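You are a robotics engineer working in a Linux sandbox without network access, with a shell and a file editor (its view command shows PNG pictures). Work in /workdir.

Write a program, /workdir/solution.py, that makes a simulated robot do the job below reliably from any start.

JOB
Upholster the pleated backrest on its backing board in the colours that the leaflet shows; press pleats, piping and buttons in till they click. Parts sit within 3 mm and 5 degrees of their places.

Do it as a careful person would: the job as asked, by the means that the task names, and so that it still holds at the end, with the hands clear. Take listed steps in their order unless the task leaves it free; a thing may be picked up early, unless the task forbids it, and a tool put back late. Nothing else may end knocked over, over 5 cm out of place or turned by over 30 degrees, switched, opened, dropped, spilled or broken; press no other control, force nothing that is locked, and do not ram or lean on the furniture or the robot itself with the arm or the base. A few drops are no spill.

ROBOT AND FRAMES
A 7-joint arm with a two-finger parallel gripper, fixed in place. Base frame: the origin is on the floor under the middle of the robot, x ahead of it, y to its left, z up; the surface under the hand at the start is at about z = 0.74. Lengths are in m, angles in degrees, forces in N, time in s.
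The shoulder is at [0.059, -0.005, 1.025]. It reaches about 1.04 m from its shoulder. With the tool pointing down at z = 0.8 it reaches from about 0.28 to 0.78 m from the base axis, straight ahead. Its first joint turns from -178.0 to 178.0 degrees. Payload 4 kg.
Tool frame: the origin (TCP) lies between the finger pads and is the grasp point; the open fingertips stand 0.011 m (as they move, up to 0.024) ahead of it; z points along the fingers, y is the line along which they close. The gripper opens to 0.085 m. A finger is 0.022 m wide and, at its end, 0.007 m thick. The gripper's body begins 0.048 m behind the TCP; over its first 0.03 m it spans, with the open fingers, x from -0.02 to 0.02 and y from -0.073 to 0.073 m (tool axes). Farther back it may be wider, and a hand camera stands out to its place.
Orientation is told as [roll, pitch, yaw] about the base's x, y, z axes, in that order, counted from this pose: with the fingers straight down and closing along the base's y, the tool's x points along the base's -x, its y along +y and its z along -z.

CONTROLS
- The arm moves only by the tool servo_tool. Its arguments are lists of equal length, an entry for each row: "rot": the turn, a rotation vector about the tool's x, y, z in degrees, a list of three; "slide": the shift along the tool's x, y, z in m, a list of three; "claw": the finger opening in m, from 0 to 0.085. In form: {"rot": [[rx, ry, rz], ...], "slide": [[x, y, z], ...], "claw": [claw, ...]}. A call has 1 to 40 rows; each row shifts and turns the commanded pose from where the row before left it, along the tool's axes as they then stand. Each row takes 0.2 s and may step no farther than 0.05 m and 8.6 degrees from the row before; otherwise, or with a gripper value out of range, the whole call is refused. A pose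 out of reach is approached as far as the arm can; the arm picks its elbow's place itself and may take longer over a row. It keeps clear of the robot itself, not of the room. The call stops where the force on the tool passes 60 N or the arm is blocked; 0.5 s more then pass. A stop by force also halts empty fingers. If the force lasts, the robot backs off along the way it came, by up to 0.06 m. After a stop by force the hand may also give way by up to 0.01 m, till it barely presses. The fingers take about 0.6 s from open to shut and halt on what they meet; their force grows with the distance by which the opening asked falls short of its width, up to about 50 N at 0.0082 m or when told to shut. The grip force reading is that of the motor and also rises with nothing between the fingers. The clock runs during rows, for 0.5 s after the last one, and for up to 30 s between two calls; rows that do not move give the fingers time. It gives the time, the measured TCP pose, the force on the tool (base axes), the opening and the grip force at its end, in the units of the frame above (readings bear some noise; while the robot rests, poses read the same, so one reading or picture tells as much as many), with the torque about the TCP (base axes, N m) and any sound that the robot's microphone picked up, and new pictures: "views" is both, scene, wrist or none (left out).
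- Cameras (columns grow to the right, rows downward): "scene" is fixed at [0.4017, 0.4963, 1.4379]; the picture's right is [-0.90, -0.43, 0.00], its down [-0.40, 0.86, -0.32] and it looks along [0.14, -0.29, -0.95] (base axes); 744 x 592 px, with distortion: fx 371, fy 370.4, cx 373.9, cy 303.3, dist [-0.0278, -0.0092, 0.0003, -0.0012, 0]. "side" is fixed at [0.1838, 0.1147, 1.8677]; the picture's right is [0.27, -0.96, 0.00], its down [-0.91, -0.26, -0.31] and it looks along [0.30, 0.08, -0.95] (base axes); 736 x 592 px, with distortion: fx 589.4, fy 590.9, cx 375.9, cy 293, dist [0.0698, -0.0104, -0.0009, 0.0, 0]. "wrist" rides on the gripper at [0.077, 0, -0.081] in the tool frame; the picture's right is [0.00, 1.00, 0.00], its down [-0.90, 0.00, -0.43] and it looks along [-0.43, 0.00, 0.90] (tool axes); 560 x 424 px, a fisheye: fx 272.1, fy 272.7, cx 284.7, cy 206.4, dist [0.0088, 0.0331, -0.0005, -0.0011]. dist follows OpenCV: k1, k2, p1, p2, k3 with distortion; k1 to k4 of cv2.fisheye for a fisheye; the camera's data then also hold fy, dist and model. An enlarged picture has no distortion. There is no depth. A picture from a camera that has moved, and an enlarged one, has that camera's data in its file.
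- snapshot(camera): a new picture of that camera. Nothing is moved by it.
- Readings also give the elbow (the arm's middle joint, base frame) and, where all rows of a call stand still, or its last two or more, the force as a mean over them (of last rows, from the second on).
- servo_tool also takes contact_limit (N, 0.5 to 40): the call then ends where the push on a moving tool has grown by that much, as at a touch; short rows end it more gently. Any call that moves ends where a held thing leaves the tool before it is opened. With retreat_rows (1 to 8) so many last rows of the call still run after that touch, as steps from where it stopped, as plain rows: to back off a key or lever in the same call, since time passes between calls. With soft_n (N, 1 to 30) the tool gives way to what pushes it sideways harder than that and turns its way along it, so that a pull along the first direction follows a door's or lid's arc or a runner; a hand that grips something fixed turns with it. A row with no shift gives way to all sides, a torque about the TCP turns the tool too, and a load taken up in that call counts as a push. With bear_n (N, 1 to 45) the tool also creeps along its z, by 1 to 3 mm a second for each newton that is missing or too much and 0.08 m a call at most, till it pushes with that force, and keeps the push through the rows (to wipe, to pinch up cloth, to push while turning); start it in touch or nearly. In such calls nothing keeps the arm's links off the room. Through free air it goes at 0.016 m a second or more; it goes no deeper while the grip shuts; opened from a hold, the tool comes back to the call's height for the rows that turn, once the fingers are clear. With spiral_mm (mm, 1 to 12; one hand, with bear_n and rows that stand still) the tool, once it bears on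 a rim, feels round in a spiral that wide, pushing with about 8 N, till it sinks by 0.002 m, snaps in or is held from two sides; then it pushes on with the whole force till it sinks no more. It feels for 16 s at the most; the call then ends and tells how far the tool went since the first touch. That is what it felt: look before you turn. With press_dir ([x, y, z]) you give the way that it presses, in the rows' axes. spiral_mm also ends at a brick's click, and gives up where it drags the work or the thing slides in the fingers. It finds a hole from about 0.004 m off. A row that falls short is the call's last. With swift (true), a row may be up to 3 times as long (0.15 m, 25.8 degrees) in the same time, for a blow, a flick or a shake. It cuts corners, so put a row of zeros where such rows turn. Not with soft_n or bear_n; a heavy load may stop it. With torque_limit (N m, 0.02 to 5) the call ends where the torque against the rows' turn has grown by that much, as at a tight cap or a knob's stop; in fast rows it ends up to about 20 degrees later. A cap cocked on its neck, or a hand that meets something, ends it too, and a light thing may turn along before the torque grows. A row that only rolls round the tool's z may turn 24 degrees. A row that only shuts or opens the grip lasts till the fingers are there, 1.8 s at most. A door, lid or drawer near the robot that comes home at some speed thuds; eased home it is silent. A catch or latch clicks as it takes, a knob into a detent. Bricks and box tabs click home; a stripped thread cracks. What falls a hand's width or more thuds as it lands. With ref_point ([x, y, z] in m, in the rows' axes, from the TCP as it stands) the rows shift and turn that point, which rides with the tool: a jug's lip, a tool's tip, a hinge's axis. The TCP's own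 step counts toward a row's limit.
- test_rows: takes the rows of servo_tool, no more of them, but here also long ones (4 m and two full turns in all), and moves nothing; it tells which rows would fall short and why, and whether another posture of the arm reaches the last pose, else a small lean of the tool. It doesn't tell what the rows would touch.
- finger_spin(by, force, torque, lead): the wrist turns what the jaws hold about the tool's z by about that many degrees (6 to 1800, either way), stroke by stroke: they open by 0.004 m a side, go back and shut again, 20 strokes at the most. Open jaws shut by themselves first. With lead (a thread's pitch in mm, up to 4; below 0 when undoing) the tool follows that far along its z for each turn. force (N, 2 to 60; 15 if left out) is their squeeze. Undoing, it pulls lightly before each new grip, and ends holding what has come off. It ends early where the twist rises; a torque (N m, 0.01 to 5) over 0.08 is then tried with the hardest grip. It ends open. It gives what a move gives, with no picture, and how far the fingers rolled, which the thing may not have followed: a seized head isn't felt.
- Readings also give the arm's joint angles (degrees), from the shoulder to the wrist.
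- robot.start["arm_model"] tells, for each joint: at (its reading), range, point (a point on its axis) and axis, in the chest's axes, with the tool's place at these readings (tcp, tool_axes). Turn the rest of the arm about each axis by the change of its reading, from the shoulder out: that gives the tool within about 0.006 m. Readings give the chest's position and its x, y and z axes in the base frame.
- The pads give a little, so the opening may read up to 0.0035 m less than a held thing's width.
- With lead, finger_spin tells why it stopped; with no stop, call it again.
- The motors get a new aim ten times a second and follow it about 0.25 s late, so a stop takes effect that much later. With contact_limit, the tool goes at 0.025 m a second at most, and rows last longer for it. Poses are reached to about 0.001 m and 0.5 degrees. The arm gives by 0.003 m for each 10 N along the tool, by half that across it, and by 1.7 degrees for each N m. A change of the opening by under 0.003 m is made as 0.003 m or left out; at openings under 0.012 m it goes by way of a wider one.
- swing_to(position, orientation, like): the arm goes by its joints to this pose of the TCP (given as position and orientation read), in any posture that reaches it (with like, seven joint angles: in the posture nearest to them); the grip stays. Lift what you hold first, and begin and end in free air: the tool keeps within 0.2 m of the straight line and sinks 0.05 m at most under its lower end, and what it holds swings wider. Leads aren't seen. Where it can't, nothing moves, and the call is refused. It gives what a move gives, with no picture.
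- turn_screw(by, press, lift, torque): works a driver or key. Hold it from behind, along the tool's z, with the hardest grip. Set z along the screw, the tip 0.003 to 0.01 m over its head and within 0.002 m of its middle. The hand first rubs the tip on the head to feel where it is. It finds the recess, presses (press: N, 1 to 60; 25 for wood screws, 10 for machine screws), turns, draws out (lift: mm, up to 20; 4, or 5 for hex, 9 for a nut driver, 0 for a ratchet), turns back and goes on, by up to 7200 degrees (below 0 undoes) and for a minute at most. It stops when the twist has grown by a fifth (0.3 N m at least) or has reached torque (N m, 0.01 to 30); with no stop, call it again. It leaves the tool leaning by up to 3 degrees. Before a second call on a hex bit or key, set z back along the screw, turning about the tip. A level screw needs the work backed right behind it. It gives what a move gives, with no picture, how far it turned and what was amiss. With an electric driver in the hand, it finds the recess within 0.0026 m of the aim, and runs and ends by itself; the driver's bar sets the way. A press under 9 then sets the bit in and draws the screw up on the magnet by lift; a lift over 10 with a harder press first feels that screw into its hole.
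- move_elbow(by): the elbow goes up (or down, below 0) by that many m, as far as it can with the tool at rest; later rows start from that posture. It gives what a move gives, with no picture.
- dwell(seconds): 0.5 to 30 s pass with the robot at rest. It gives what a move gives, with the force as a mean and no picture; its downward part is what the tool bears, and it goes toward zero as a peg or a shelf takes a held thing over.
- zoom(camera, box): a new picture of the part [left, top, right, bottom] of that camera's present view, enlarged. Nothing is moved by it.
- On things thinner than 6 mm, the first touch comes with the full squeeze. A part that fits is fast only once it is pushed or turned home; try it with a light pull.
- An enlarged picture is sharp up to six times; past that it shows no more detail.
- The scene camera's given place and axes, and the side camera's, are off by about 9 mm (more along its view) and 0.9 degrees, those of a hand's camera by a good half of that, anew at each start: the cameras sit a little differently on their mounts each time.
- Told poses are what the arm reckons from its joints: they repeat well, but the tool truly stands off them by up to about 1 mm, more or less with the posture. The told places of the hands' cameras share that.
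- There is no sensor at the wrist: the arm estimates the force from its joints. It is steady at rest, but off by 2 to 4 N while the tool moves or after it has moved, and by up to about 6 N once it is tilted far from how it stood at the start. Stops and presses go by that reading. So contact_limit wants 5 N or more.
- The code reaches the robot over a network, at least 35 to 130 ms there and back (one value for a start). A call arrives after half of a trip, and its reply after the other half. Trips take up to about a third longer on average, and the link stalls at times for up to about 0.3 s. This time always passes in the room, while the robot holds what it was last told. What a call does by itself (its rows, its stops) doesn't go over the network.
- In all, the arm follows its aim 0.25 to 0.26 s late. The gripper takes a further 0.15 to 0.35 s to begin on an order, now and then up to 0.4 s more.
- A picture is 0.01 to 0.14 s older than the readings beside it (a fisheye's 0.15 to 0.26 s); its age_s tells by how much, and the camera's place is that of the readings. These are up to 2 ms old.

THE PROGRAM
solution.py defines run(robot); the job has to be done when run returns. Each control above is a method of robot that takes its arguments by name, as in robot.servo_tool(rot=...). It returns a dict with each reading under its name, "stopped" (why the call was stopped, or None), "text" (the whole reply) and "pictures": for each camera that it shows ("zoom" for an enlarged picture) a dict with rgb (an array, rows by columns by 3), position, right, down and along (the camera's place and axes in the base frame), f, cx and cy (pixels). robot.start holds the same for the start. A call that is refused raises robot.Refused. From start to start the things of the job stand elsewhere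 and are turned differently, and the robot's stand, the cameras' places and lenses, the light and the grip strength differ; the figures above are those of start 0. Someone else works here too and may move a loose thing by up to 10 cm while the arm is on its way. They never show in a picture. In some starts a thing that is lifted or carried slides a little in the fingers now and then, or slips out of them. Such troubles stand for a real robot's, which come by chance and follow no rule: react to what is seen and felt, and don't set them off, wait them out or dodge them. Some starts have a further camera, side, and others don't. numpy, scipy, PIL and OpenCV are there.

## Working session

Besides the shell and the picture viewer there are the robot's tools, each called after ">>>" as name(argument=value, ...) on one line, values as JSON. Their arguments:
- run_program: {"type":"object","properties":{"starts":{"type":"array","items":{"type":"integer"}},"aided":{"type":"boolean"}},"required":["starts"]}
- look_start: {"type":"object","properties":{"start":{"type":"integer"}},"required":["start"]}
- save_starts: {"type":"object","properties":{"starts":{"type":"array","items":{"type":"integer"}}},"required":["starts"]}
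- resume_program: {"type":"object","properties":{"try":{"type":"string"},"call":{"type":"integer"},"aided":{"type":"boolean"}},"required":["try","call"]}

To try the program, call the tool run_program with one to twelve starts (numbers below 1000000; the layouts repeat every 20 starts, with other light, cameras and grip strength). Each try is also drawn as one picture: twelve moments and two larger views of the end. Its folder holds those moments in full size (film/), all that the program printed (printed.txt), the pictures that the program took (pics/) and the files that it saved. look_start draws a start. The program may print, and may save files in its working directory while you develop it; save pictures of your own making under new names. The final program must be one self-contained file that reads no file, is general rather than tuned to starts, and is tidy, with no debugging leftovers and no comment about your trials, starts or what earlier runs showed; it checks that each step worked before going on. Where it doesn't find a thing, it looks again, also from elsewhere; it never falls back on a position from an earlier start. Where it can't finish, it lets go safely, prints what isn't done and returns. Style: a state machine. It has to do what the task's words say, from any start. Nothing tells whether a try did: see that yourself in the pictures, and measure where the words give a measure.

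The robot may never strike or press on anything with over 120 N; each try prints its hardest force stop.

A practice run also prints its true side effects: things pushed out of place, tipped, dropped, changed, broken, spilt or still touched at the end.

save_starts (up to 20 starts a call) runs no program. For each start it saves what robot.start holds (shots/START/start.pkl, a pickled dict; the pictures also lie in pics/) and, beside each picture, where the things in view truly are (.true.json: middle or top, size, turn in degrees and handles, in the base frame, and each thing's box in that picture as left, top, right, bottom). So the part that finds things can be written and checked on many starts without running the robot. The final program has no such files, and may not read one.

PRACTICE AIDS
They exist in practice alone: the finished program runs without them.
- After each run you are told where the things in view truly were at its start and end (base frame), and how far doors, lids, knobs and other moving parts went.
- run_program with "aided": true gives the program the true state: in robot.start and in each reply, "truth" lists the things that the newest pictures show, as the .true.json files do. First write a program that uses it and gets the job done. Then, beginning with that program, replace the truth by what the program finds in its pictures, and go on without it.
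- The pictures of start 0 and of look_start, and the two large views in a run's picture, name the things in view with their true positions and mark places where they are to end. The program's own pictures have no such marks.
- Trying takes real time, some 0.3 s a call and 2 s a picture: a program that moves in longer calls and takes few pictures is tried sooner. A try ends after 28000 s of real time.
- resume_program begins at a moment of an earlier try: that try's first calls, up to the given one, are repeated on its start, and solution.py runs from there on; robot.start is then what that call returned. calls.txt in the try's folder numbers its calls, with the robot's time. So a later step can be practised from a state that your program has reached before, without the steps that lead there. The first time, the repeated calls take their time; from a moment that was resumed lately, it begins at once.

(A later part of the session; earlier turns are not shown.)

```bash
cd /workdir; cat src/k_job.py
```

```text
# ---------------------------------------------------------------------------------------------
# The job, as a state machine
# ---------------------------------------------------------------------------------------------

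SURVEY = [(0.15, 0.24), (0.15, 0.43), (-0.04, 0.43), (-0.04, 0.22), (-0.04, 0.0),
          (-0.04, -0.24), (-0.04, -0.48), (0.15, -0.48), (0.15, -0.26)]
MOST_SETBACKS, MOST_STEPS, MOST_TAPS = 7, 24, 14
PRESS_FORCE = 40
EDGE_ROOM = {"pleat": 0.02, "bolster": 0.01, "strip": 0.04, "button": 0.09}


class Job:
    """Each state is a method that returns the next state, or raises Trouble, which leads to recover."""

    def __init__(self, robot):
        self.robot, self.pilot = robot, Pilot(robot)
        self.arm, self.dice = self.pilot.arm, np.random.default_rng(1)
        self.bench = self.todo = None
        self.action = self.part = self.approach = self.plan = None
        self.seen = self.held = None
        self.setbacks = self.steps = 0

    def run(self):
        state = self.locate
        while state:
            note("==", state.__name__)  # DEV
            try:
                state = state()
            except (Trouble, self.robot.Refused) as trouble:
                print("Setback:", trouble)
                note("TROUBLE", trouble)  # DEV
                self.setbacks += 1
                state = self.recover if self.setbacks <= MOST_SETBACKS + 2 else self.report

    # Getting to know the bench

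    def locate(self):
        """Finds the board roughly, in the fixed cameras' pictures and the hand camera's."""
        pictures = list(self.robot.start["pictures"].values())
        if self.setbacks:
            self.arm.move(turn(Z, self.dice.uniform(-30, 30)) @ raised(self.arm.tool, 1.1 - self.arm.tool[2, 3]))
            pictures = [self.robot.snapshot(camera=name)["pictures"][name] for name in self.robot.start["pictures"]]
        board = spot_board([View(picture) for picture in pictures])
        if board is None:
            raise Trouble("the backing board is not in sight")
        self.bench = Bench(board)
        return self.calibrate

    def jitter(self):
        """A sideways step that makes a repeated look a different one."""
        return self.dice.uniform(-0.05, 0.05, 3) * [1, 1, 0] * (self.setbacks > 0)

    def view_board(self, side, distance):
        bench = self.bench
        side = bench.frame[:3, :3] @ side
        self.pilot.travel(bench, self.pilot.vantage(bench, bench.board.centre, distance, [side], 0.22 * distance * side + self.jitter() / 2))
        return self.pilot.close_view(apply(bench.frame, 1.2 * BOARD_HOLES))

    def view_bench(self, stops):
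        bench, views = self.bench, []
        sides = [bench.frame[:3, :3] @ unit([1, y, 0]) for y in (0, 1, -1)]
        for x, y in stops:
            self.pilot.travel(bench, self.pilot.vantage(bench, apply(bench.frame, [x, y, 0]) + self.jitter(), 0.33, sides), claw=OPEN)
            views.append(self.pilot.wide_view())
        return views

    def calibrate(self):
        """Tours the bench; measures the camera's mounting and the board's place, and finds the parts."""
        pilot = self.pilot
        way = 1 if self.arm.tool[:3, 0] @ self.bench.frame[:3, 1] > 0 else -1
        close = [self.view_board(way * Y, 0.265)]
        views = self.view_bench(SURVEY[::way][:4])
        close.append(self.view_board(X, 0.235))
        views += self.view_bench(SURVEY[::way][4:])
        close.append(self.view_board(-way * Y, 0.265))
        keep("survey", dict(shots=[(t, dict(v.__dict__, layers={}, rgb=v.rgb.astype(np.uint8))) for t, vs in (("cal", close), ("survey", views)) for v in vs], board=self.bench.frame, start=self.robot.start))  # DEV
        fitted, tint = calibrate(close + views, self.bench.frame), table_chroma(views)
        if fitted is None or tint is None:
            raise Trouble("the board's holes could not be made out")
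        pilot.mount, pilot.tint, self.bench = fitted[0], tint, Bench(fitted[1])
        self.bench.table = table_top([pilot.develop(view) for view in views], self.bench.frame)
        pilot.table = coarse_plane(self.bench.frame, TABLE_Z)[self.bench.table]
        self.bench.take_stock([pilot.develop(view) for view in views])
        keep_state(self, "stock")  # DEV
        return self.read

    def read(self):
        """Reads the pleats' colours off the leaflet."""
        bench, pilot = self.bench, self.pilot
        away, along = bench.frame[:3, :2].T
        for y, half in ((-0.1, 0.075), (-0.1, 0.13), (0.0, 0.13), (0.1, 0.13)):
            target = apply(bench.leaflet.frame, [0.025, y, 0.043])
            pilot.travel(bench, pilot.vantage(bench, target, 0.24, [self.arm.tool[:3, 0], away], self.jitter() - 0.11 * away))
            colours = read_leaflet(pilot.close_view(target + half * np.array([along, -along])), bench.leaflet)
            if colours:
                print("The leaflet shows:", ", ".join(colours))
                self.todo, self.setbacks = places(bench.frame, colours), 0
                return self.choose
        raise Trouble("the leaflet could not be read")

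    def survey(self):
        """Tours the bench again and finds what is loose on it."""
        way = 1 if apply(inverse(self.bench.frame), self.arm.tool[:3, 3])[1] > 0 else -1
        views = self.view_bench(SURVEY[::way])
        self.bench.take_stock(views)
        keep_state(self, "stock", views)  # DEV
        return self.choose

    # Taking a part

    def choose(self):
        """Decides what to do next, and has a close look at the part first."""
        if not self.todo:
            return self.finish
        self.steps += 1
        if self.steps > MOST_STEPS:
            self.setbacks = MOST_SETBACKS
            raise Trouble("no headway is being made")
        self.action, self.part, self.approach, self.plan = plan_step(self.bench, self.arm, self.todo[0], self.seen)
        note("STEP", len(self.todo), self.action, self.part.kind, self.part.centre, self.plan and {k: v for k, v in getattr(self.plan[0], "__dict__", {}).items() if k != "tool"}, self.approach[:3, 2])  # DEV
        if self.part is not self.seen:
            return self.look
        self.seen = None
        return {"settle": self.settle, "push": self.push}.get(self.action, self.grip)

    def look(self):
        """Finds out exactly how the chosen part and its neighbours lie."""
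        bench = self.bench
        views = two_views(self.pilot, bench, self.part, self.approach)
        keep_state(self, "look", views)  # DEV
        bench.loose.remove(self.part)
        part, sure = find_again(views, bench, self.part)
        if part is None:
            raise Trouble(f"a {self.part.kind} is no longer where it was")
        bench.stands = refit_neighbours(views, bench.stands, part)
        bench.loose = refit_neighbours(views, bench.loose, part) + [part]
        self.seen = part if sure else None
        if not sure and apart(part.frame, self.part.frame) < 0.01:
            self.arm.failed.append(self.approach)
        return self.choose

    def grip(self):
        """Takes the part, lifts it and looks how it is held."""
        arm, (grasp,) = self.arm, self.plan
        if self.pilot.lower(self.bench, grasp.tool, claw=grasp.opening) > 0.004:
            raise Trouble(f"the fingers met something on their way to a {self.part.kind}")
        arm.set_fingers(0)
        if abs(arm.gap - grasp.width) > 0.004:
            raise Trouble(f"the fingers did not close on the {self.part.kind}")
        self.bench.loose.remove(self.part)
        self.held = squared(self.part, arm.tool)
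        self.lift()
        arm.clicked = False
        self.check_hold(far=0.06 * (self.part.kind != "button"))
        return self.carry if self.action == "place" else self.park

    def lift(self):
        """Lifts the held part, but not over the table's edge: from there it is first brought inward."""
        arm, low = self.arm, raised(self.arm.aim, 0.008)
        inward = way_inward(self.bench, low, arm.gap, self.load(), EDGE_ROOM[self.part.kind])
        if inward:
            note("inward", len(inward), inward[-1][:3, 3] - low[:3, 3])  # DEV
            arm.run([low] + inward, contact_limit=10)
        arm.step((low[2, 3] + 0.047 - arm.aim[2, 3]) * Z, step=0.012, rest=1)

    def load(self):
        return apply(self.held, self.part.points)

    def holding(self):
        return self.held is not None and abs(self.arm.gap - self.plan[0].width) < 0.005 and self.arm.gap > 0.002

    def check_gap(self):
        if not self.holding():
            raise Trouble(f"the {self.part.kind} slipped out of the fingers")

    def check_hold(self, far=0.0, also=()):
        """Makes sure that the part is in the hand and measures how it lies there.  Gives the view."""
        self.check_gap()
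        view = self.pilot.close_view(np.r_[apply(self.arm.tool, self.load()), np.reshape(also, (-1, 3))], 80)
        keep_state(self, "hand", [view])  # DEV
        part = in_hand(view, self.part.at(self.arm.tool @ self.held), far)
        if part and part.kind == "bolster" and not part.toppled():
            part = by_its_holes(view, part) or part
        if part is not None:
            self.held = inverse(self.arm.tool) @ part.frame
        elif self.action == "place":
            raise Trouble(f"the {self.part.kind} cannot be made out in the hand")
        return view

    def release(self, opening, away):
        self.arm.set_fingers(opening)
        self.held = None
        self.arm.step(away, step=0.015)

    # Making a part easier to take

    def park(self):
        """Puts the held part down on a free spot of the table."""
        place = next(place for place in self.todo if place.like(self.part))
        opening = self.arm.gap + (0.006 if self.part.toppled() else 0.012)
        plan = plan_parking(self.bench, self.arm, self.part, place, self.held, opening)
        if plan is None:
            raise Trouble(f"there is no room to put a {self.part.kind} down")
        self.pilot.lower(self.bench, plan[0], self.load(), beyond=0.001)
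        self.check_gap()
        self.release(opening, way_out(self.part, plan[0]))
        self.bench.loose.append(plan[1])
        return self.choose

    def push(self):
        """Pushes the part to where the fingers can get at it."""
        first, last, pushed = self.plan
        self.pilot.hover(self.bench, first, claw=0)
        self.shove(first, last, 15)
        self.bench.loose[self.bench.loose.index(self.part)] = pushed
        return self.choose

    def shove(self, first, last, limit):
        self.arm.feel(first)
        if self.arm.tool[2, 3] > first[2, 3] + 0.003:
            raise Trouble(f"the fingers met something beside a {self.part.kind}")
        self.arm.feel(last, limit)
        back = shift(0.003 * unit(first[:3, 3] - last[:3, 3])) @ self.arm.aim
        self.arm.run([back, raised(back, 0.025)])

    # Fitting a part

    def entry(self, place):
        found = entry(self.bench.relief(), self.arm, place, self.held, self.plan[0].width, self.arm.tool)
        return found and found[1]

    def carry(self):
        """Brings the part over its place and looks once more how it is held."""
        place = self.todo[0]
        tool = self.entry(place)
        if tool is None:
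            return self.park
        self.pilot.hover(self.bench, tool, self.load())
        if place.kind == "button":
            return self.insert_button
        self.check_hold()
        return self.insert

    def insert(self):
        """Lowers a pleat, strip or bolster into its place and lets go of it."""
        place = self.todo[0]
        tool = self.entry(place)
        if tool is None:
            return self.park
        opening = self.plan[0].width + 2 * RELEASE_SLACK[place.kind]
        self.part = self.part.at(tool @ self.held)
        if self.part.frame[2, 2] < 0.95:
            self.tip_in(tool, opening)
            return self.straighten
        short = self.pilot.lower(self.bench, tool, self.load(), beyond=0.004)
        self.check_gap()
        if short > 0.012:
            raise Trouble(f"the {place.kind} met something on its way in")
        if place.kind == "pleat":
            self.press_held()
        self.release(opening, 0.045 * Z)
        return self.seat if place.kind == "strip" else self.press

    def settle(self):
        """Goes on with a part that is found lying in its place."""
        self.bench.loose.remove(self.part)
        return self.seat if self.part.kind == "strip" else self.press

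    def press_held(self):
        """Presses the held pleat onto its studs, feeling round for them if it does not click."""
        arm = self.arm
        arm.bear(PRESS_FORCE)
        if not arm.clicked and (arm.tool @ self.held)[2, 3] > self.todo[0].centre[2] + 0.0028:
            arm.bear(PRESS_FORCE, spiral_mm=5)

    def tip_in(self, tool, opening):
        """Sets a strip that is held by its end into its gap aslant, and draws the fingers off that end."""
        arm, strip = self.arm, self.part.frame
        self.pilot.lower(self.bench, shift(0.014 * strip[:3, 2]) @ tool, self.load())
        arm.feel(tool)
        if arm.miss(tool) > 0.008:
            raise Trouble("the strip met something on its way in")
        arm.step(0.004 * strip[:3, 2], claw=opening + 0.004, rest=3)
        self.held = None
        end = apply(inverse(strip), tool[:3, 3])[0]
        arm.feel(shift(np.sign(end) * (0.087 - abs(end)) * strip[:3, 0]) @ arm.aim, 8)
        arm.step(0.04 * Z)

    def straighten(self):
        """Pinches the end of a strip that sticks out of its gap, which stands it upright over its channel."""
        arm, place = self.arm, self.todo[0]
        out = apply(inverse(place.frame), self.part.centre)[0]
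        tool = upright_tool(self.bench, arm, place.frame @ shift(np.sign(out) * (place.half[0] + 0.019), 0, 0.004))
        if self.pilot.lower(self.bench, tool, claw=0.03) < 0.004:
            arm.set_fingers(0)
            note("straighten", arm.gap)  # DEV
            arm.run([raised(arm.aim, 0.003), raised(arm.aim, 0.001)], rest=1)
        self.release(0.03, 0.03 * Z)
        return self.seat

    def seat(self):
        """Pushes a strip along its gap till it drops into the channel."""
        place = self.todo[0]
        out = apply(inverse(place.frame), self.part.centre)[0]
        run_up = out + 0.018 * np.sign(out)
        first = upright_tool(self.bench, self.arm, place.frame @ shift(run_up + np.sign(out) * (place.half[0] + 0.0108), 0, 0.0125))
        self.pilot.hover(self.bench, raised(first, 0.025), claw=0)
        self.shove(first, shift(-run_up * place.frame[:3, 0]) @ first, 8)
        return self.press

    def insert_button(self):
        """Feeds the button's shank into its hole in the bolster and lets it drop in."""
        arm, place = self.arm, self.todo[0]
        mouth = raised(place.frame, BOLSTER_TOP - place.centre[2])
        hole = hole_near(self.check_hold(also=mouth[:3, 3] + 0.01 * np.r_[np.eye(3), -np.eye(3)]), mouth, 0.005)
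        note("hole off", hole is not None and (hole - mouth[:3, 3]) * 1000)  # DEV
        tool = self.entry(place if hole is None else place.at(shift(hole - mouth[:3, 3]) @ place.frame))
        if tool is None:
            return self.park
        self.pilot.hover(self.bench, tool, self.load())
        if not self.tap_round(tool):
            note("TROUBLE a button's shank did not find its hole")  # DEV
            arm.failed.append(self.approach)
            self.action = "park"
            self.check_hold()
            return self.park
        self.release(self.plan[0].width + 2 * RELEASE_SLACK["button"], -0.035 * arm.tool[:3, 2])
        return self.press

    def tap_round(self, tool):
        """Taps with the shank's tip, each time close to where it has sunk deepest, till it goes into the hole."""
        arm, taps = self.arm, []
        touch = raised(tool, BOLSTER_TOP - apply(tool @ self.held, SHANK_TIP)[2])
        spots = [0.002 * np.array([i + j / 2, 0.87 * j, 0]) for i in range(-4, 5) for j in range(-3, 4)]
        for _ in range(MOST_TAPS):
            deepest = min(taps, key=lambda tap: tap[0], default=(0, 0))[1]
            spot = spots.pop(np.argmin([np.linalg.norm(spot - deepest) + 0.6 * np.linalg.norm(spot) for spot in spots]))
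            there = shift(spot) @ touch
            arm.move(raised(there, 0.005), rest=2)
            arm.feel(raised(there, -0.01), slack=0.004, step=0.003)
            taps.append((arm.tool[2, 3] - touch[2, 3] + 0.15 * np.linalg.norm(spot), spot))
            note("tap", spot * 1000, (arm.tool[:3, 3] - touch[:3, 3]) * 1000)  # DEV
            if arm.tool[2, 3] < touch[2, 3] - 0.007:
                arm.feel(shift(spot) @ tool, slack=0.01)
                return self.holding()
            arm.step((touch[2, 3] + 0.005 - arm.aim[2, 3]) * Z)
        return False

    def press(self):
        """Presses the part home with shut fingers, and checks its height and its click."""
        arm, place = self.arm, self.todo[0]
        clicks = place.kind != "bolster"
        for x in (0,) if clicks else (-0.13, 0.13):
            tool = upright_tool(self.bench, arm, place.frame @ shift(x, 0, place.pieces[0].high[2]))
            self.pilot.hover(self.bench, raised(tool, 0.018), claw=0)
            arm.feel(raised(tool, -0.008), slack=0.0115)
            high = arm.tool[2, 3] - tool[2, 3]
            if 0.0025 < high < 0.009 and place.kind != "button":
                arm.bear(PRESS_FORCE, spiral_mm=4)
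            if abs(arm.tool[2, 3] - tool[2, 3]) < 0.004 and (high > 0.0008 or not arm.clicked):
                arm.bear(PRESS_FORCE if clicks else 20)
                if clicks and not arm.clicked:
                    arm.step(-0.006 * Z, step=0.002, rest=2)
            note("pressed", place.kind, high * 1000, (arm.tool[2, 3] - tool[2, 3]) * 1000, arm.clicked)  # DEV
            home = abs(arm.tool[2, 3] - tool[2, 3]) < 0.0025 and (arm.clicked or not clicks or high < 0.0008)
            arm.step(0.045 * Z)
            if not home:
                raise Trouble(f"the {place.kind} did not go home")
        return self.record

    def record(self):
        place = self.todo.pop(0)
        self.bench.placed.append(place)
        self.setbacks = self.steps = 0
        self.approach, self.arm.clicked = None, False
        keep_state(self, "done")  # DEV
        return self.choose

    # Troubles, and the end

    def recover(self):
        """Puts down what the hand holds, gets the hand free and looks over the bench afresh."""
        arm = self.arm
        if self.approach is not None:
            arm.failed.append(self.approach)
        if self.holding():
            load, self.held = self.load(), None
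            arm.step(0.03 * Z)
            self.pilot.lower(self.bench, self.approach, load)
        self.held = self.seen = self.approach = None
        if arm.gap < OPEN - 0.012:
            arm.set_fingers(arm.gap + 0.008)
        arm.step(max(0, 0.86 - arm.tool[2, 3]) * Z, step=0.02)
        if self.setbacks > MOST_SETBACKS:
            return self.finish
        return self.locate if self.pilot.tint is None else self.read if self.todo is None else self.survey

    def finish(self):
        """Takes the open hand well clear of the work."""
        if self.bench is not None:
            self.pilot.travel(self.bench, self.pilot.vantage(self.bench, self.bench.board.centre, 0.36, [self.bench.frame[:3, 0]]), claw=OPEN)
        return self.report

    def report(self):
        if self.todo is None:
            print("Not done: no part has been fitted.")
        elif self.todo:
            print("Not done:", ", ".join(f"{place.colour} {place.kind}" for place in self.todo))
        else:
            print("The backrest is done.")


def run(robot):
    Job(robot).run()
```

```bash
cd /workdir; cat src/b_arm.py src/h_pilot.py
```

```text
# ---------------------------------------------------------------------------------------------
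# The arm
# ---------------------------------------------------------------------------------------------

ROW_SHIFT, ROW_TURN, MOST_ROWS = 0.045, 8.0, 40
WRIST_TO_TCP, ARM_LENGTH = 0.309, 0.728
OPEN = 0.085
POST, POST_ROOM = np.array([-0.04, 0.17]), 0.1  # the post on the robot's own stand, and the arm's berth around it


def tip_reach(opening):
    """How far the fingertips stand ahead of the TCP at this opening."""
    return np.sqrt(0.0575 ** 2 - (opening / 2 - 0.0057) ** 2) - 0.0335


def finger_pieces(opening):
    """The corners of convex pieces, in the tool's frame, that make up the fingers and the palm."""
    inner, tip = opening / 2, tip_reach(opening)
    sections = [(tip, 0.011, inner, inner + 0.0075), (tip - 0.012, 0.011, inner, inner + 0.009),
                (tip - 0.036, 0.0135, inner, inner + 0.026), (tip - 0.046, 0.0195, inner, inner + 0.032),
                (-0.05, 0.02, 0.0, max(inner + 0.032, 0.056)), (-0.078, 0.02, 0.0, max(inner + 0.03, 0.062))]
    return [np.array([[x, side * y, z] for z, half, near, far in pair for x in (-half, half) for y in (near, far)])
            for pair in zip(sections, sections[1:]) for side in (-1, 1)]


class Kinematics:
    """The arm's model, used to tell beforehand which poses and paths it can take."""

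    def __init__(self, start):
        model, chest = start["arm_model"], np.array(start["chest position"])
        self.zero, self.range = np.radians(model["at"]), np.radians(model["range"])
        self.points = np.array(model["point"]) + chest
        self.axes = np.array([unit(axis) for axis in model["axis"]])
        self.cross = np.array([np.cross(axis, -np.eye(3)) for axis in self.axes])
        self.tool = pose(np.array(model["tcp"]) + chest, np.array(model["tool_axes"]).T)
        self.shoulder = self.points[1] * [1, 0, 1]

    def forward(self, joints):
        """The tool's pose, and a point on each joint's axis with its direction."""
        angle = (joints - self.zero)[:, None, None]
        turns = np.eye(3) + np.sin(angle) * self.cross + (1 - np.cos(angle)) * self.cross @ self.cross
        axes, origin, points, directions = np.eye(3), np.zeros(3), [], []
        for point, axis, step in zip(self.points, self.axes, turns):
            points.append(axes @ point + origin)
            directions.append(axes @ axis)
            axes = axes @ step
            origin = points[-1] - axes @ point
        return pose(origin, axes) @ self.tool, np.array(points), np.array(directions)

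    def follow(self, goal, joints, steps=12, tidy=True):
        """Joint angles near these that reach goal, or None.  Unless tidy, they are found as the robot
        finds them in rows: by the least motion, which lets the elbow swing out."""
        low, high = self.range[:, 0] + 0.04, self.range[:, 1] - 0.04
        for count in range(steps):
            tool, points, axes = self.forward(joints)
            miss = np.r_[goal[:3, 3] - tool[:3, 3], 0.3 * tool[:3, :3] @ rotation_between(tool, goal)]
            if np.linalg.norm(miss) < 0.001 and count >= steps // 4:
                return joints
            jacobian = np.vstack([np.cross(axes, tool[:3, 3] - points).T, 0.3 * axes.T])
            solver = jacobian.T @ np.linalg.inv(jacobian @ jacobian.T + 1e-4 * np.eye(6))
            wish = np.maximum(0, low + 0.4 - joints) - np.maximum(0, joints - high + 0.4)
            wish[2] -= 0.15 * joints[2] * tidy
            step = solver @ miss + (wish - solver @ jacobian @ wish) * (count < 0.7 * steps)
            joints = np.clip(joints + step / max(1, np.abs(step).max() / 0.3), low, high)
        return None

    def elbow(self, joints):
        return self.forward(joints)[1][3]

    def crowding(self, joints):
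        """How far the arm has come into the berth around the post; below zero outside it."""
        points = self.forward(joints)[1][:, :2]
        return POST_ROOM - np.linalg.norm(np.linspace(points[1:5], points[2:6], 5) - POST, axis=-1).min()

    def strain(self, joints):
        """Zero for an easy posture.  It grows as the elbow swings out, a joint nears its stop, the wrist
        straightens or the arm nears the post."""
        room = np.minimum(joints - self.range[:, 0], self.range[:, 1] - joints)
        return (abs(joints[2]) + 4 * np.maximum(0, 0.4 - room).sum() + 10 * max(0, 0.2 - room.min())
                + 3 * max(0, 0.55 - joints[5]) + 50 * max(0, self.crowding(joints) + 0.02))

    def in_reach(self, goal, spare=0.0):
        return 0.27 < np.linalg.norm(goal[:3, 3] - WRIST_TO_TCP * goal[:3, 2] - self.shoulder) < ARM_LENGTH - spare

    def can_land(self, goal):
        return self.in_reach(goal, 0.004) and self.in_reach(raised(goal, 0.05), 0.002)

    def posture(self, goal):
        """The easiest joint angles that reach goal, or None."""
        if not self.in_reach(goal):
            return None
        wrist = goal[:3, 3] - WRIST_TO_TCP * goal[:3, 2] - self.shoulder
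        seed = np.array([np.arctan2(wrist[1], wrist[0]), 0.7, 0, 1.4, 0, 1.0, 0])
        roll = rotation_between(self.forward(seed)[0], goal)[2]
        roll *= np.sign(self.axes[6] @ self.tool[:3, 2])
        rolls = [roll] if abs(roll) < 1.8 else [2.3, -2.3]
        found = [self.follow(goal, np.r_[seed[:6], last], 40) for last in rolls]
        return min((joints for joints in found if joints is not None), key=self.strain, default=None)

    def arc(self, joints, goal):
        """Poses to goal along which all joints turn evenly; none if it is out of reach."""
        posture = self.posture(goal)
        if posture is None:
            return []
        rows = int(np.degrees(np.linalg.norm(posture - joints)) / (ROW_TURN - 1))
        return through([self.forward(between)[0] for between in np.linspace(joints, posture, rows + 2)[:-1]] + [goal])

    def track(self, path, joints, tidy=True):
        """The postures along a path of poses, or None where the arm cannot follow it."""
        postures = []
        for goal in path:
            reached = self.follow(goal, joints, tidy=tidy)
            if reached is None or np.abs(reached - joints).max() > 0.9:
                return None
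            joints = reached
            postures.append(joints)
        return postures


def line(start, goal, step=ROW_SHIFT):
    """Poses from start (left out) to goal, close enough for one row each."""
    rows = max(np.linalg.norm(goal[:3, 3] - start[:3, 3]) / step,
               np.degrees(np.linalg.norm(rotation_between(start, goal))) / ROW_TURN)
    rows = max(1, int(np.ceil(rows)))
    return [blend(start, goal, (row + 1) / rows) for row in range(rows)]


def through(stops, step=ROW_SHIFT):
    """Poses from the first stop (left out) through all the others."""
    return [tool for a, b in zip(stops, stops[1:]) if apart(a, b) > 1e-4 for tool in line(a, b, step)] or [stops[-1]]


def sweep(start, goal, corners, long_way):
    """Poses from start over the corners to goal, spinning about the vertical one way or the other."""
    twist = Rotation.from_matrix(goal[:3, :3] @ start[:3, :3].T).as_quat()
    spin = (np.degrees(2 * np.arctan2(twist[2], twist[3])) + 180) % 360 - 180
    spin -= 360 * np.sign(spin) * long_way
    leant = turn(Z, -spin) @ goal
    stops = np.array([start[:3, 3], *corners, goal[:3, 3]])
    length = np.r_[0, np.cumsum(np.linalg.norm(np.diff(stops, axis=0), axis=1) + 1e-9)]
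    angle = np.hypot(spin, np.degrees(np.linalg.norm(rotation_between(start, leant))))
    rows = int(np.ceil(max(length[-1] / ROW_SHIFT, angle / ROW_TURN)))
    return [pose([np.interp(share * length[-1], length, axis) for axis in stops.T],
                 (turn(Z, share * spin) @ blend(start, leant, share))[:3, :3])
            for share in np.linspace(0, 1, rows + 1)[1:]]


class Arm:
    """Sends motions to the robot and keeps its latest readings.  The robot counts each row from the pose
    that it was last told, which is reckoned here as aim and kept in step with the readings."""

    def __init__(self, robot):
        self.robot, self.model, self.claw = robot, Kinematics(robot.start), OPEN
        self.clicked, self.failed = False, []
        self.read(robot.start)
        self.aim = self.tool

    def read(self, reply):
        lean = Rotation.from_euler("xyz", reply["orientation"], degrees=True).as_matrix()
        self.tool = pose(reply["position"], lean @ TOOL_DOWN)
        self.joints = np.radians(reply["joint angles"])
        self.gap, self.force = reply["finger_gap"], np.array(reply["wrist_force"])
        self.stopped = reply["stopped"]
        self.clicked |= "snap" in reply["text"]
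        trace(self, reply)  # DEV

    def run(self, path, claw=None, rest=0, **options):
        """Follows a path of poses, then stands still for so many rows.  False if it was stopped."""
        self.claw = self.claw if claw is None else float(np.clip(claw, 0, OPEN))
        path = list(path) + [path[-1]] * rest
        while path:
            rows, path = path[:MOST_ROWS], path[MOST_ROWS:]
            steps = [inverse(a) @ b for a, b in zip([self.aim] + rows, rows)]
            if np.linalg.norm(steps[0][:3, 3]) > 0.049 or np.linalg.norm(rotation_between(self.aim, rows[0])) > 0.148:
                path = line(self.aim, rows[0]) + rows[1:] + path
                continue
            self.read(self.robot.servo_tool(
                rot=[np.degrees(rotation_between(np.eye(4), step)).round(4).tolist() for step in steps],
                slide=[step[:3, 3].round(6).tolist() for step in steps], claw=[self.claw] * len(steps), **options))
            told = min(rows, key=self.miss) if self.stopped else rows[-1]
            note("   e", ((self.tool[:3, 3] - told[:3, 3]) * 1000).round(1), np.degrees(rotation_between(told, self.tool)).round(1))  # DEV
            self.aim = blend(told, self.tool, 1 if np.linalg.norm(rotation_between(told, self.tool)) > 0.035 else 0.15)
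            astray = self.stopped or np.linalg.norm(self.tool[:3, 3] - told[:3, 3]) > 0.002
            self.aim[:3, 3] = blend(told, self.tool, 1 if astray else 0.3)[:3, 3]
            if self.stopped:
                return False
        return True

    def move(self, goal, claw=None, rest=0, step=ROW_SHIFT, **options):
        return self.run(line(self.aim, goal, step), claw, rest, **options)

    def step(self, by, **options):
        return self.move(shift(by) @ self.aim, **options)

    def fly(self, path, claw=None):
        """Follows a path through free air in legs, raising the elbow wherever it swings far out or to the post."""
        while path:
            postures = self.model.track(path, self.joints, tidy=False) or []
            awkward = [row for row, joints in enumerate(postures)
                       if abs(joints[2]) > (0.2 if self.model.crowding(joints) > -0.03 else 1)]
            rows = max(2, min(awkward, default=len(path)))
            leg, path = path[:rows], path[rows:]
            if not self.run(leg, claw, rest=0 if path else 2):
                return False
            self.raise_elbow(0.001 if path else 0.012)
        return True

    def raise_elbow(self, least):
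        """Raises the elbow to its easy place, if that is at least so much higher."""
        easy = self.model.follow(self.model.forward(self.joints)[0], self.joints, 160)
        by = 0 if easy is None else (self.model.elbow(easy) - self.model.elbow(self.joints))[2]
        if by > least:
            note("   elbow", by, np.degrees(easy))  # DEV
            self.read(self.robot.move_elbow(by=float(by)))

    def feel(self, goal, limit=6, slack=0.002, step=0.005):
        """Moves gently to goal, or till something is touched.  The force is only estimated, so a touch
        with more than slack to go is put to the proof with a firmer one."""
        if not self.move(goal, step=step, contact_limit=limit) and self.miss(goal) > slack:
            self.move(goal, step=step, contact_limit=limit + 3)

    def set_fingers(self, opening):
        self.run([self.aim], opening)

    def bear(self, force, rows=5, **options):
        self.run([self.aim] * rows, bear_n=force, press_dir=(-self.aim[2, :3]).round(4).tolist(), **options)

    def swing(self, goal, joints):
        lean = Rotation.from_matrix(goal[:3, :3] @ TOOL_DOWN).as_euler("xyz", degrees=True)
        try:
            self.read(self.robot.swing_to(position=goal[:3, 3].tolist(), orientation=lean.tolist(),
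                                          like=np.degrees(joints).tolist()))
        except self.robot.Refused:
            return False
        self.aim = self.tool
        return not self.stopped

    def miss(self, goal):
        return apart(self.tool, goal)

    def reluctance(self, tool):
        """A cost for poses like those at which the hand has failed before."""
        return sum(1.5 * np.exp(-(apart(tool, failed) / 0.03) ** 2) for failed in self.failed)


# ---------------------------------------------------------------------------------------------
# Going places and looking
# ---------------------------------------------------------------------------------------------

CLEARANCE, LOWEST_FLIGHT, HOVER = 0.012, 0.78, 0.06


def easiest(arm, options, worst=1.5):
    """Of (cost, tool, ...) options, the one that is best once the arm's strain is counted, or None."""
    best = None
    for option in sorted(options, key=lambda option: option[0]):
        if best is not None and option[0] >= best[0] - 0.3:
            break
        joints = arm.model.posture(option[1])
        if joints is not None and arm.model.strain(joints) < worst:
            cost = option[0] + arm.model.strain(joints)
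            best = (cost, *option[1:]) if best is None or cost < best[0] else best
    return best


def headroom(relief, tools, opening, load):
    """How far each tool pose has to rise for the hand, and the points that it carries, to fly freely."""
    points = finger_points(round(1000 * opening))[:60]
    needed = relief.rise(tools, opening, 0.009)
    if load is not None:
        points, needed = np.r_[points, load], np.maximum(needed, relief.overlap(tools, load, 0.009))
    lowest = (tools[..., 2, :3] @ points.T).min(-1) + tools[..., 2, 3]
    return np.maximum(needed, LOWEST_FLIGHT - lowest) + CLEARANCE


def routes(arm, relief, board, goal, opening, load):
    """Paths that take the hand, and the points that it carries, up, across and down to goal; shortest first."""
    ends = apply(inverse(board), [arm.aim[:3, 3], goal[:3, 3]])
    lanes = [[]] + [apply(board, [[x, y, z] for _, y, z in ends + 0.2 * (ends[::-1] - ends)]) for x in (0.02, -0.06)]
    ways = [sweep(arm.aim, goal, corners, long_way) for corners in lanes for long_way in (0, 1)]
    found = []
    for way in filter(None, ways + [arm.model.arc(arm.joints, goal)]):
        across = np.array([arm.aim] + way)
        dense = np.array([tool for a, b in zip(across, across[1:]) for tool in (a, blend(a, b, 0.5))] + [goal])
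        needed = dense[:, 2, 3] + headroom(relief, dense, opening, load)
        level = np.maximum(across[:, 2, 3], ndimage.maximum_filter1d(needed, 5)[::2])
        level = np.minimum(np.maximum.accumulate(level), np.maximum.accumulate(level[::-1])[::-1])
        level = np.max(level - 0.015 * np.abs(np.subtract(*np.indices((len(level),) * 2))), 1)
        path = through([arm.aim, *(raised(tool, z - tool[2, 3]) for tool, z in zip(across, level)), goal], 0.048)
        found.append((len(path) + 100 * (level.max() - across[:, 2, 3].max()), path))
    return [path for _, path in sorted(found, key=lambda route: route[0])]


class Pilot:
    """Moves the hand about over the bench and takes its pictures."""

    def __init__(self, robot):
        self.robot, self.arm = robot, Arm(robot)
        self.lens, self.mount = View(robot.start["pictures"]["wrist"]), np.eye(4)
        self.tint = self.table = None

    def route(self, bench, goal, load=None, claw=None):
        """The easiest path to goal that the arm can follow, or None."""
        arm, options = self.arm, []
        for path in routes(arm, bench.relief(), bench.frame, goal, max(arm.gap, claw or 0), load):
            postures = arm.model.track(path, arm.joints)
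            if postures:
                strains = [arm.model.strain(joints) for joints in postures]
                options.append((0.03 * len(path) + strains[-1] + 0.3 * max(strains), len(options), path))
                if max(strains) < 1:
                    break
        return min(options)[2] if options else None

    def travel(self, bench, goal, load=None, claw=None):
        """Takes the hand to goal over the bench, by the joints if rows will not do."""
        arm = self.arm
        if arm.joints[5] < 0 and load is None:
            self.unwind(bench, goal, load)
        path = self.route(bench, goal, load, claw)
        if path is not None and not arm.fly(path, claw):
            raise Trouble("the hand was stopped on its way: " + arm.stopped)
        if arm.miss(goal) > 0.01:
            note("SWING", path is None, arm.miss(goal))  # DEV
            self.unwind(bench, goal, load)
            path = self.route(bench, goal, load, claw)
            if path is None or not arm.fly(path, claw) or arm.miss(goal) > 0.01:
                raise Trouble("the arm found no way to a pose")

    def hover(self, bench, tool, load=None, claw=None):
        """Takes the hand to the lowest pose, straight over this one, at which it can fly freely."""
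        above = raised(tool, max(0, headroom(bench.relief(), tool, self.arm.gap if claw is None else claw, load)))
        if self.arm.miss(above) > 0.0025 or claw is not None:
            self.travel(bench, above, load, claw)
        if self.arm.miss(above) > 0.0025:
            self.arm.move(above)

    def lower(self, bench, tool, load=None, claw=None, beyond=0.0):
        """Comes gently down on a pose, or so far beyond it, and tells how far above it the hand ended."""
        self.hover(bench, tool, load, claw)
        self.arm.feel(raised(tool, -beyond), slack=beyond + 0.003)
        return self.arm.tool[2, 3] - tool[2, 3]

    def unwind(self, bench, goal, load):
        """Gives the arm a fresh posture, high over the near side of the board."""
        arm = self.arm
        high = shift(apply(bench.frame, [-0.05, 0, 0.3]))
        here = high @ pose(axes=frame_from(np.zeros(3), arm.tool[:3, 0], -Z)[:3, :3])
        path = self.route(bench, here, load)
        arm.fly(path or line(arm.aim, raised(arm.aim, max(0.02, high[2, 3] - arm.tool[2, 3]))))
        for side in (goal[:3, 0], bench.frame[:3, 0]):
            there = high @ frame_from(np.zeros(3), side, -Z)
            joints = arm.model.posture(there)
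            if joints is not None and arm.swing(there, joints):
                return

    def vantage(self, bench, target, distance, sides, aside=np.zeros(3)):
        """An easy pose from which the camera sees target as steeply as may be, from a point this far aside."""
        arm, options = self.arm, []
        outward = unit((target - arm.model.shoulder) * [1, 1, 0])
        for (rank, side), back in itertools.product(enumerate(sides), np.arange(-0.12, 0.25, 0.03)):
            eye = target + aside + distance * Z - back * outward
            axes = frame_from(np.zeros(3), side, target - eye) @ turn(Y, 12.5)
            tool = shift(eye) @ axes @ shift(-CAMERA_ON_TOOL[:3, 3])
            if bench.relief().rise(tool, OPEN, 0.009) < -0.015 and arm.model.in_reach(tool, 0.01):
                options.append((10 * abs(back) + 0.3 * rank, tool))
        best = easiest(arm, options)
        if best is None:
            raise Trouble("there is no pose to look from")
        return best[1]

    def develop(self, view):
        """Sets a view's camera right and sorts its colours, once the camera and the table are known."""
        if self.tint is not None:
            view.remount(self.mount)
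            view.classify(self.tint, self.table)
        return view

    def wide_view(self):
        return self.develop(View(self.robot.snapshot(camera="wrist")["pictures"]["wrist"], self.arm.tool, self.arm.gap))

    def close_view(self, points, least=45):
        """An enlarged picture of these points, at least so many pixels to each side."""
        self.lens.camera = self.arm.tool @ self.mount @ CAMERA_ON_TOOL
        size, pixels = np.array(self.lens.rgb.shape[1::-1]), self.lens.project(points)
        pixels = np.clip(pixels[np.abs(pixels).max(1) < 5000], 0, size)
        if not len(pixels):
            return self.wide_view()
        half = np.clip(np.ptp(pixels, axis=0).max() / 2 + 12, least, 190)
        middle = np.clip((pixels.min(0) + pixels.max(0)) / 2, half, size - half)
        reply = self.robot.zoom(camera="wrist", box=[int(k) for k in np.r_[middle - half, middle + half]])
        return self.develop(View(reply["pictures"]["zoom"], self.arm.tool, self.arm.gap))
```

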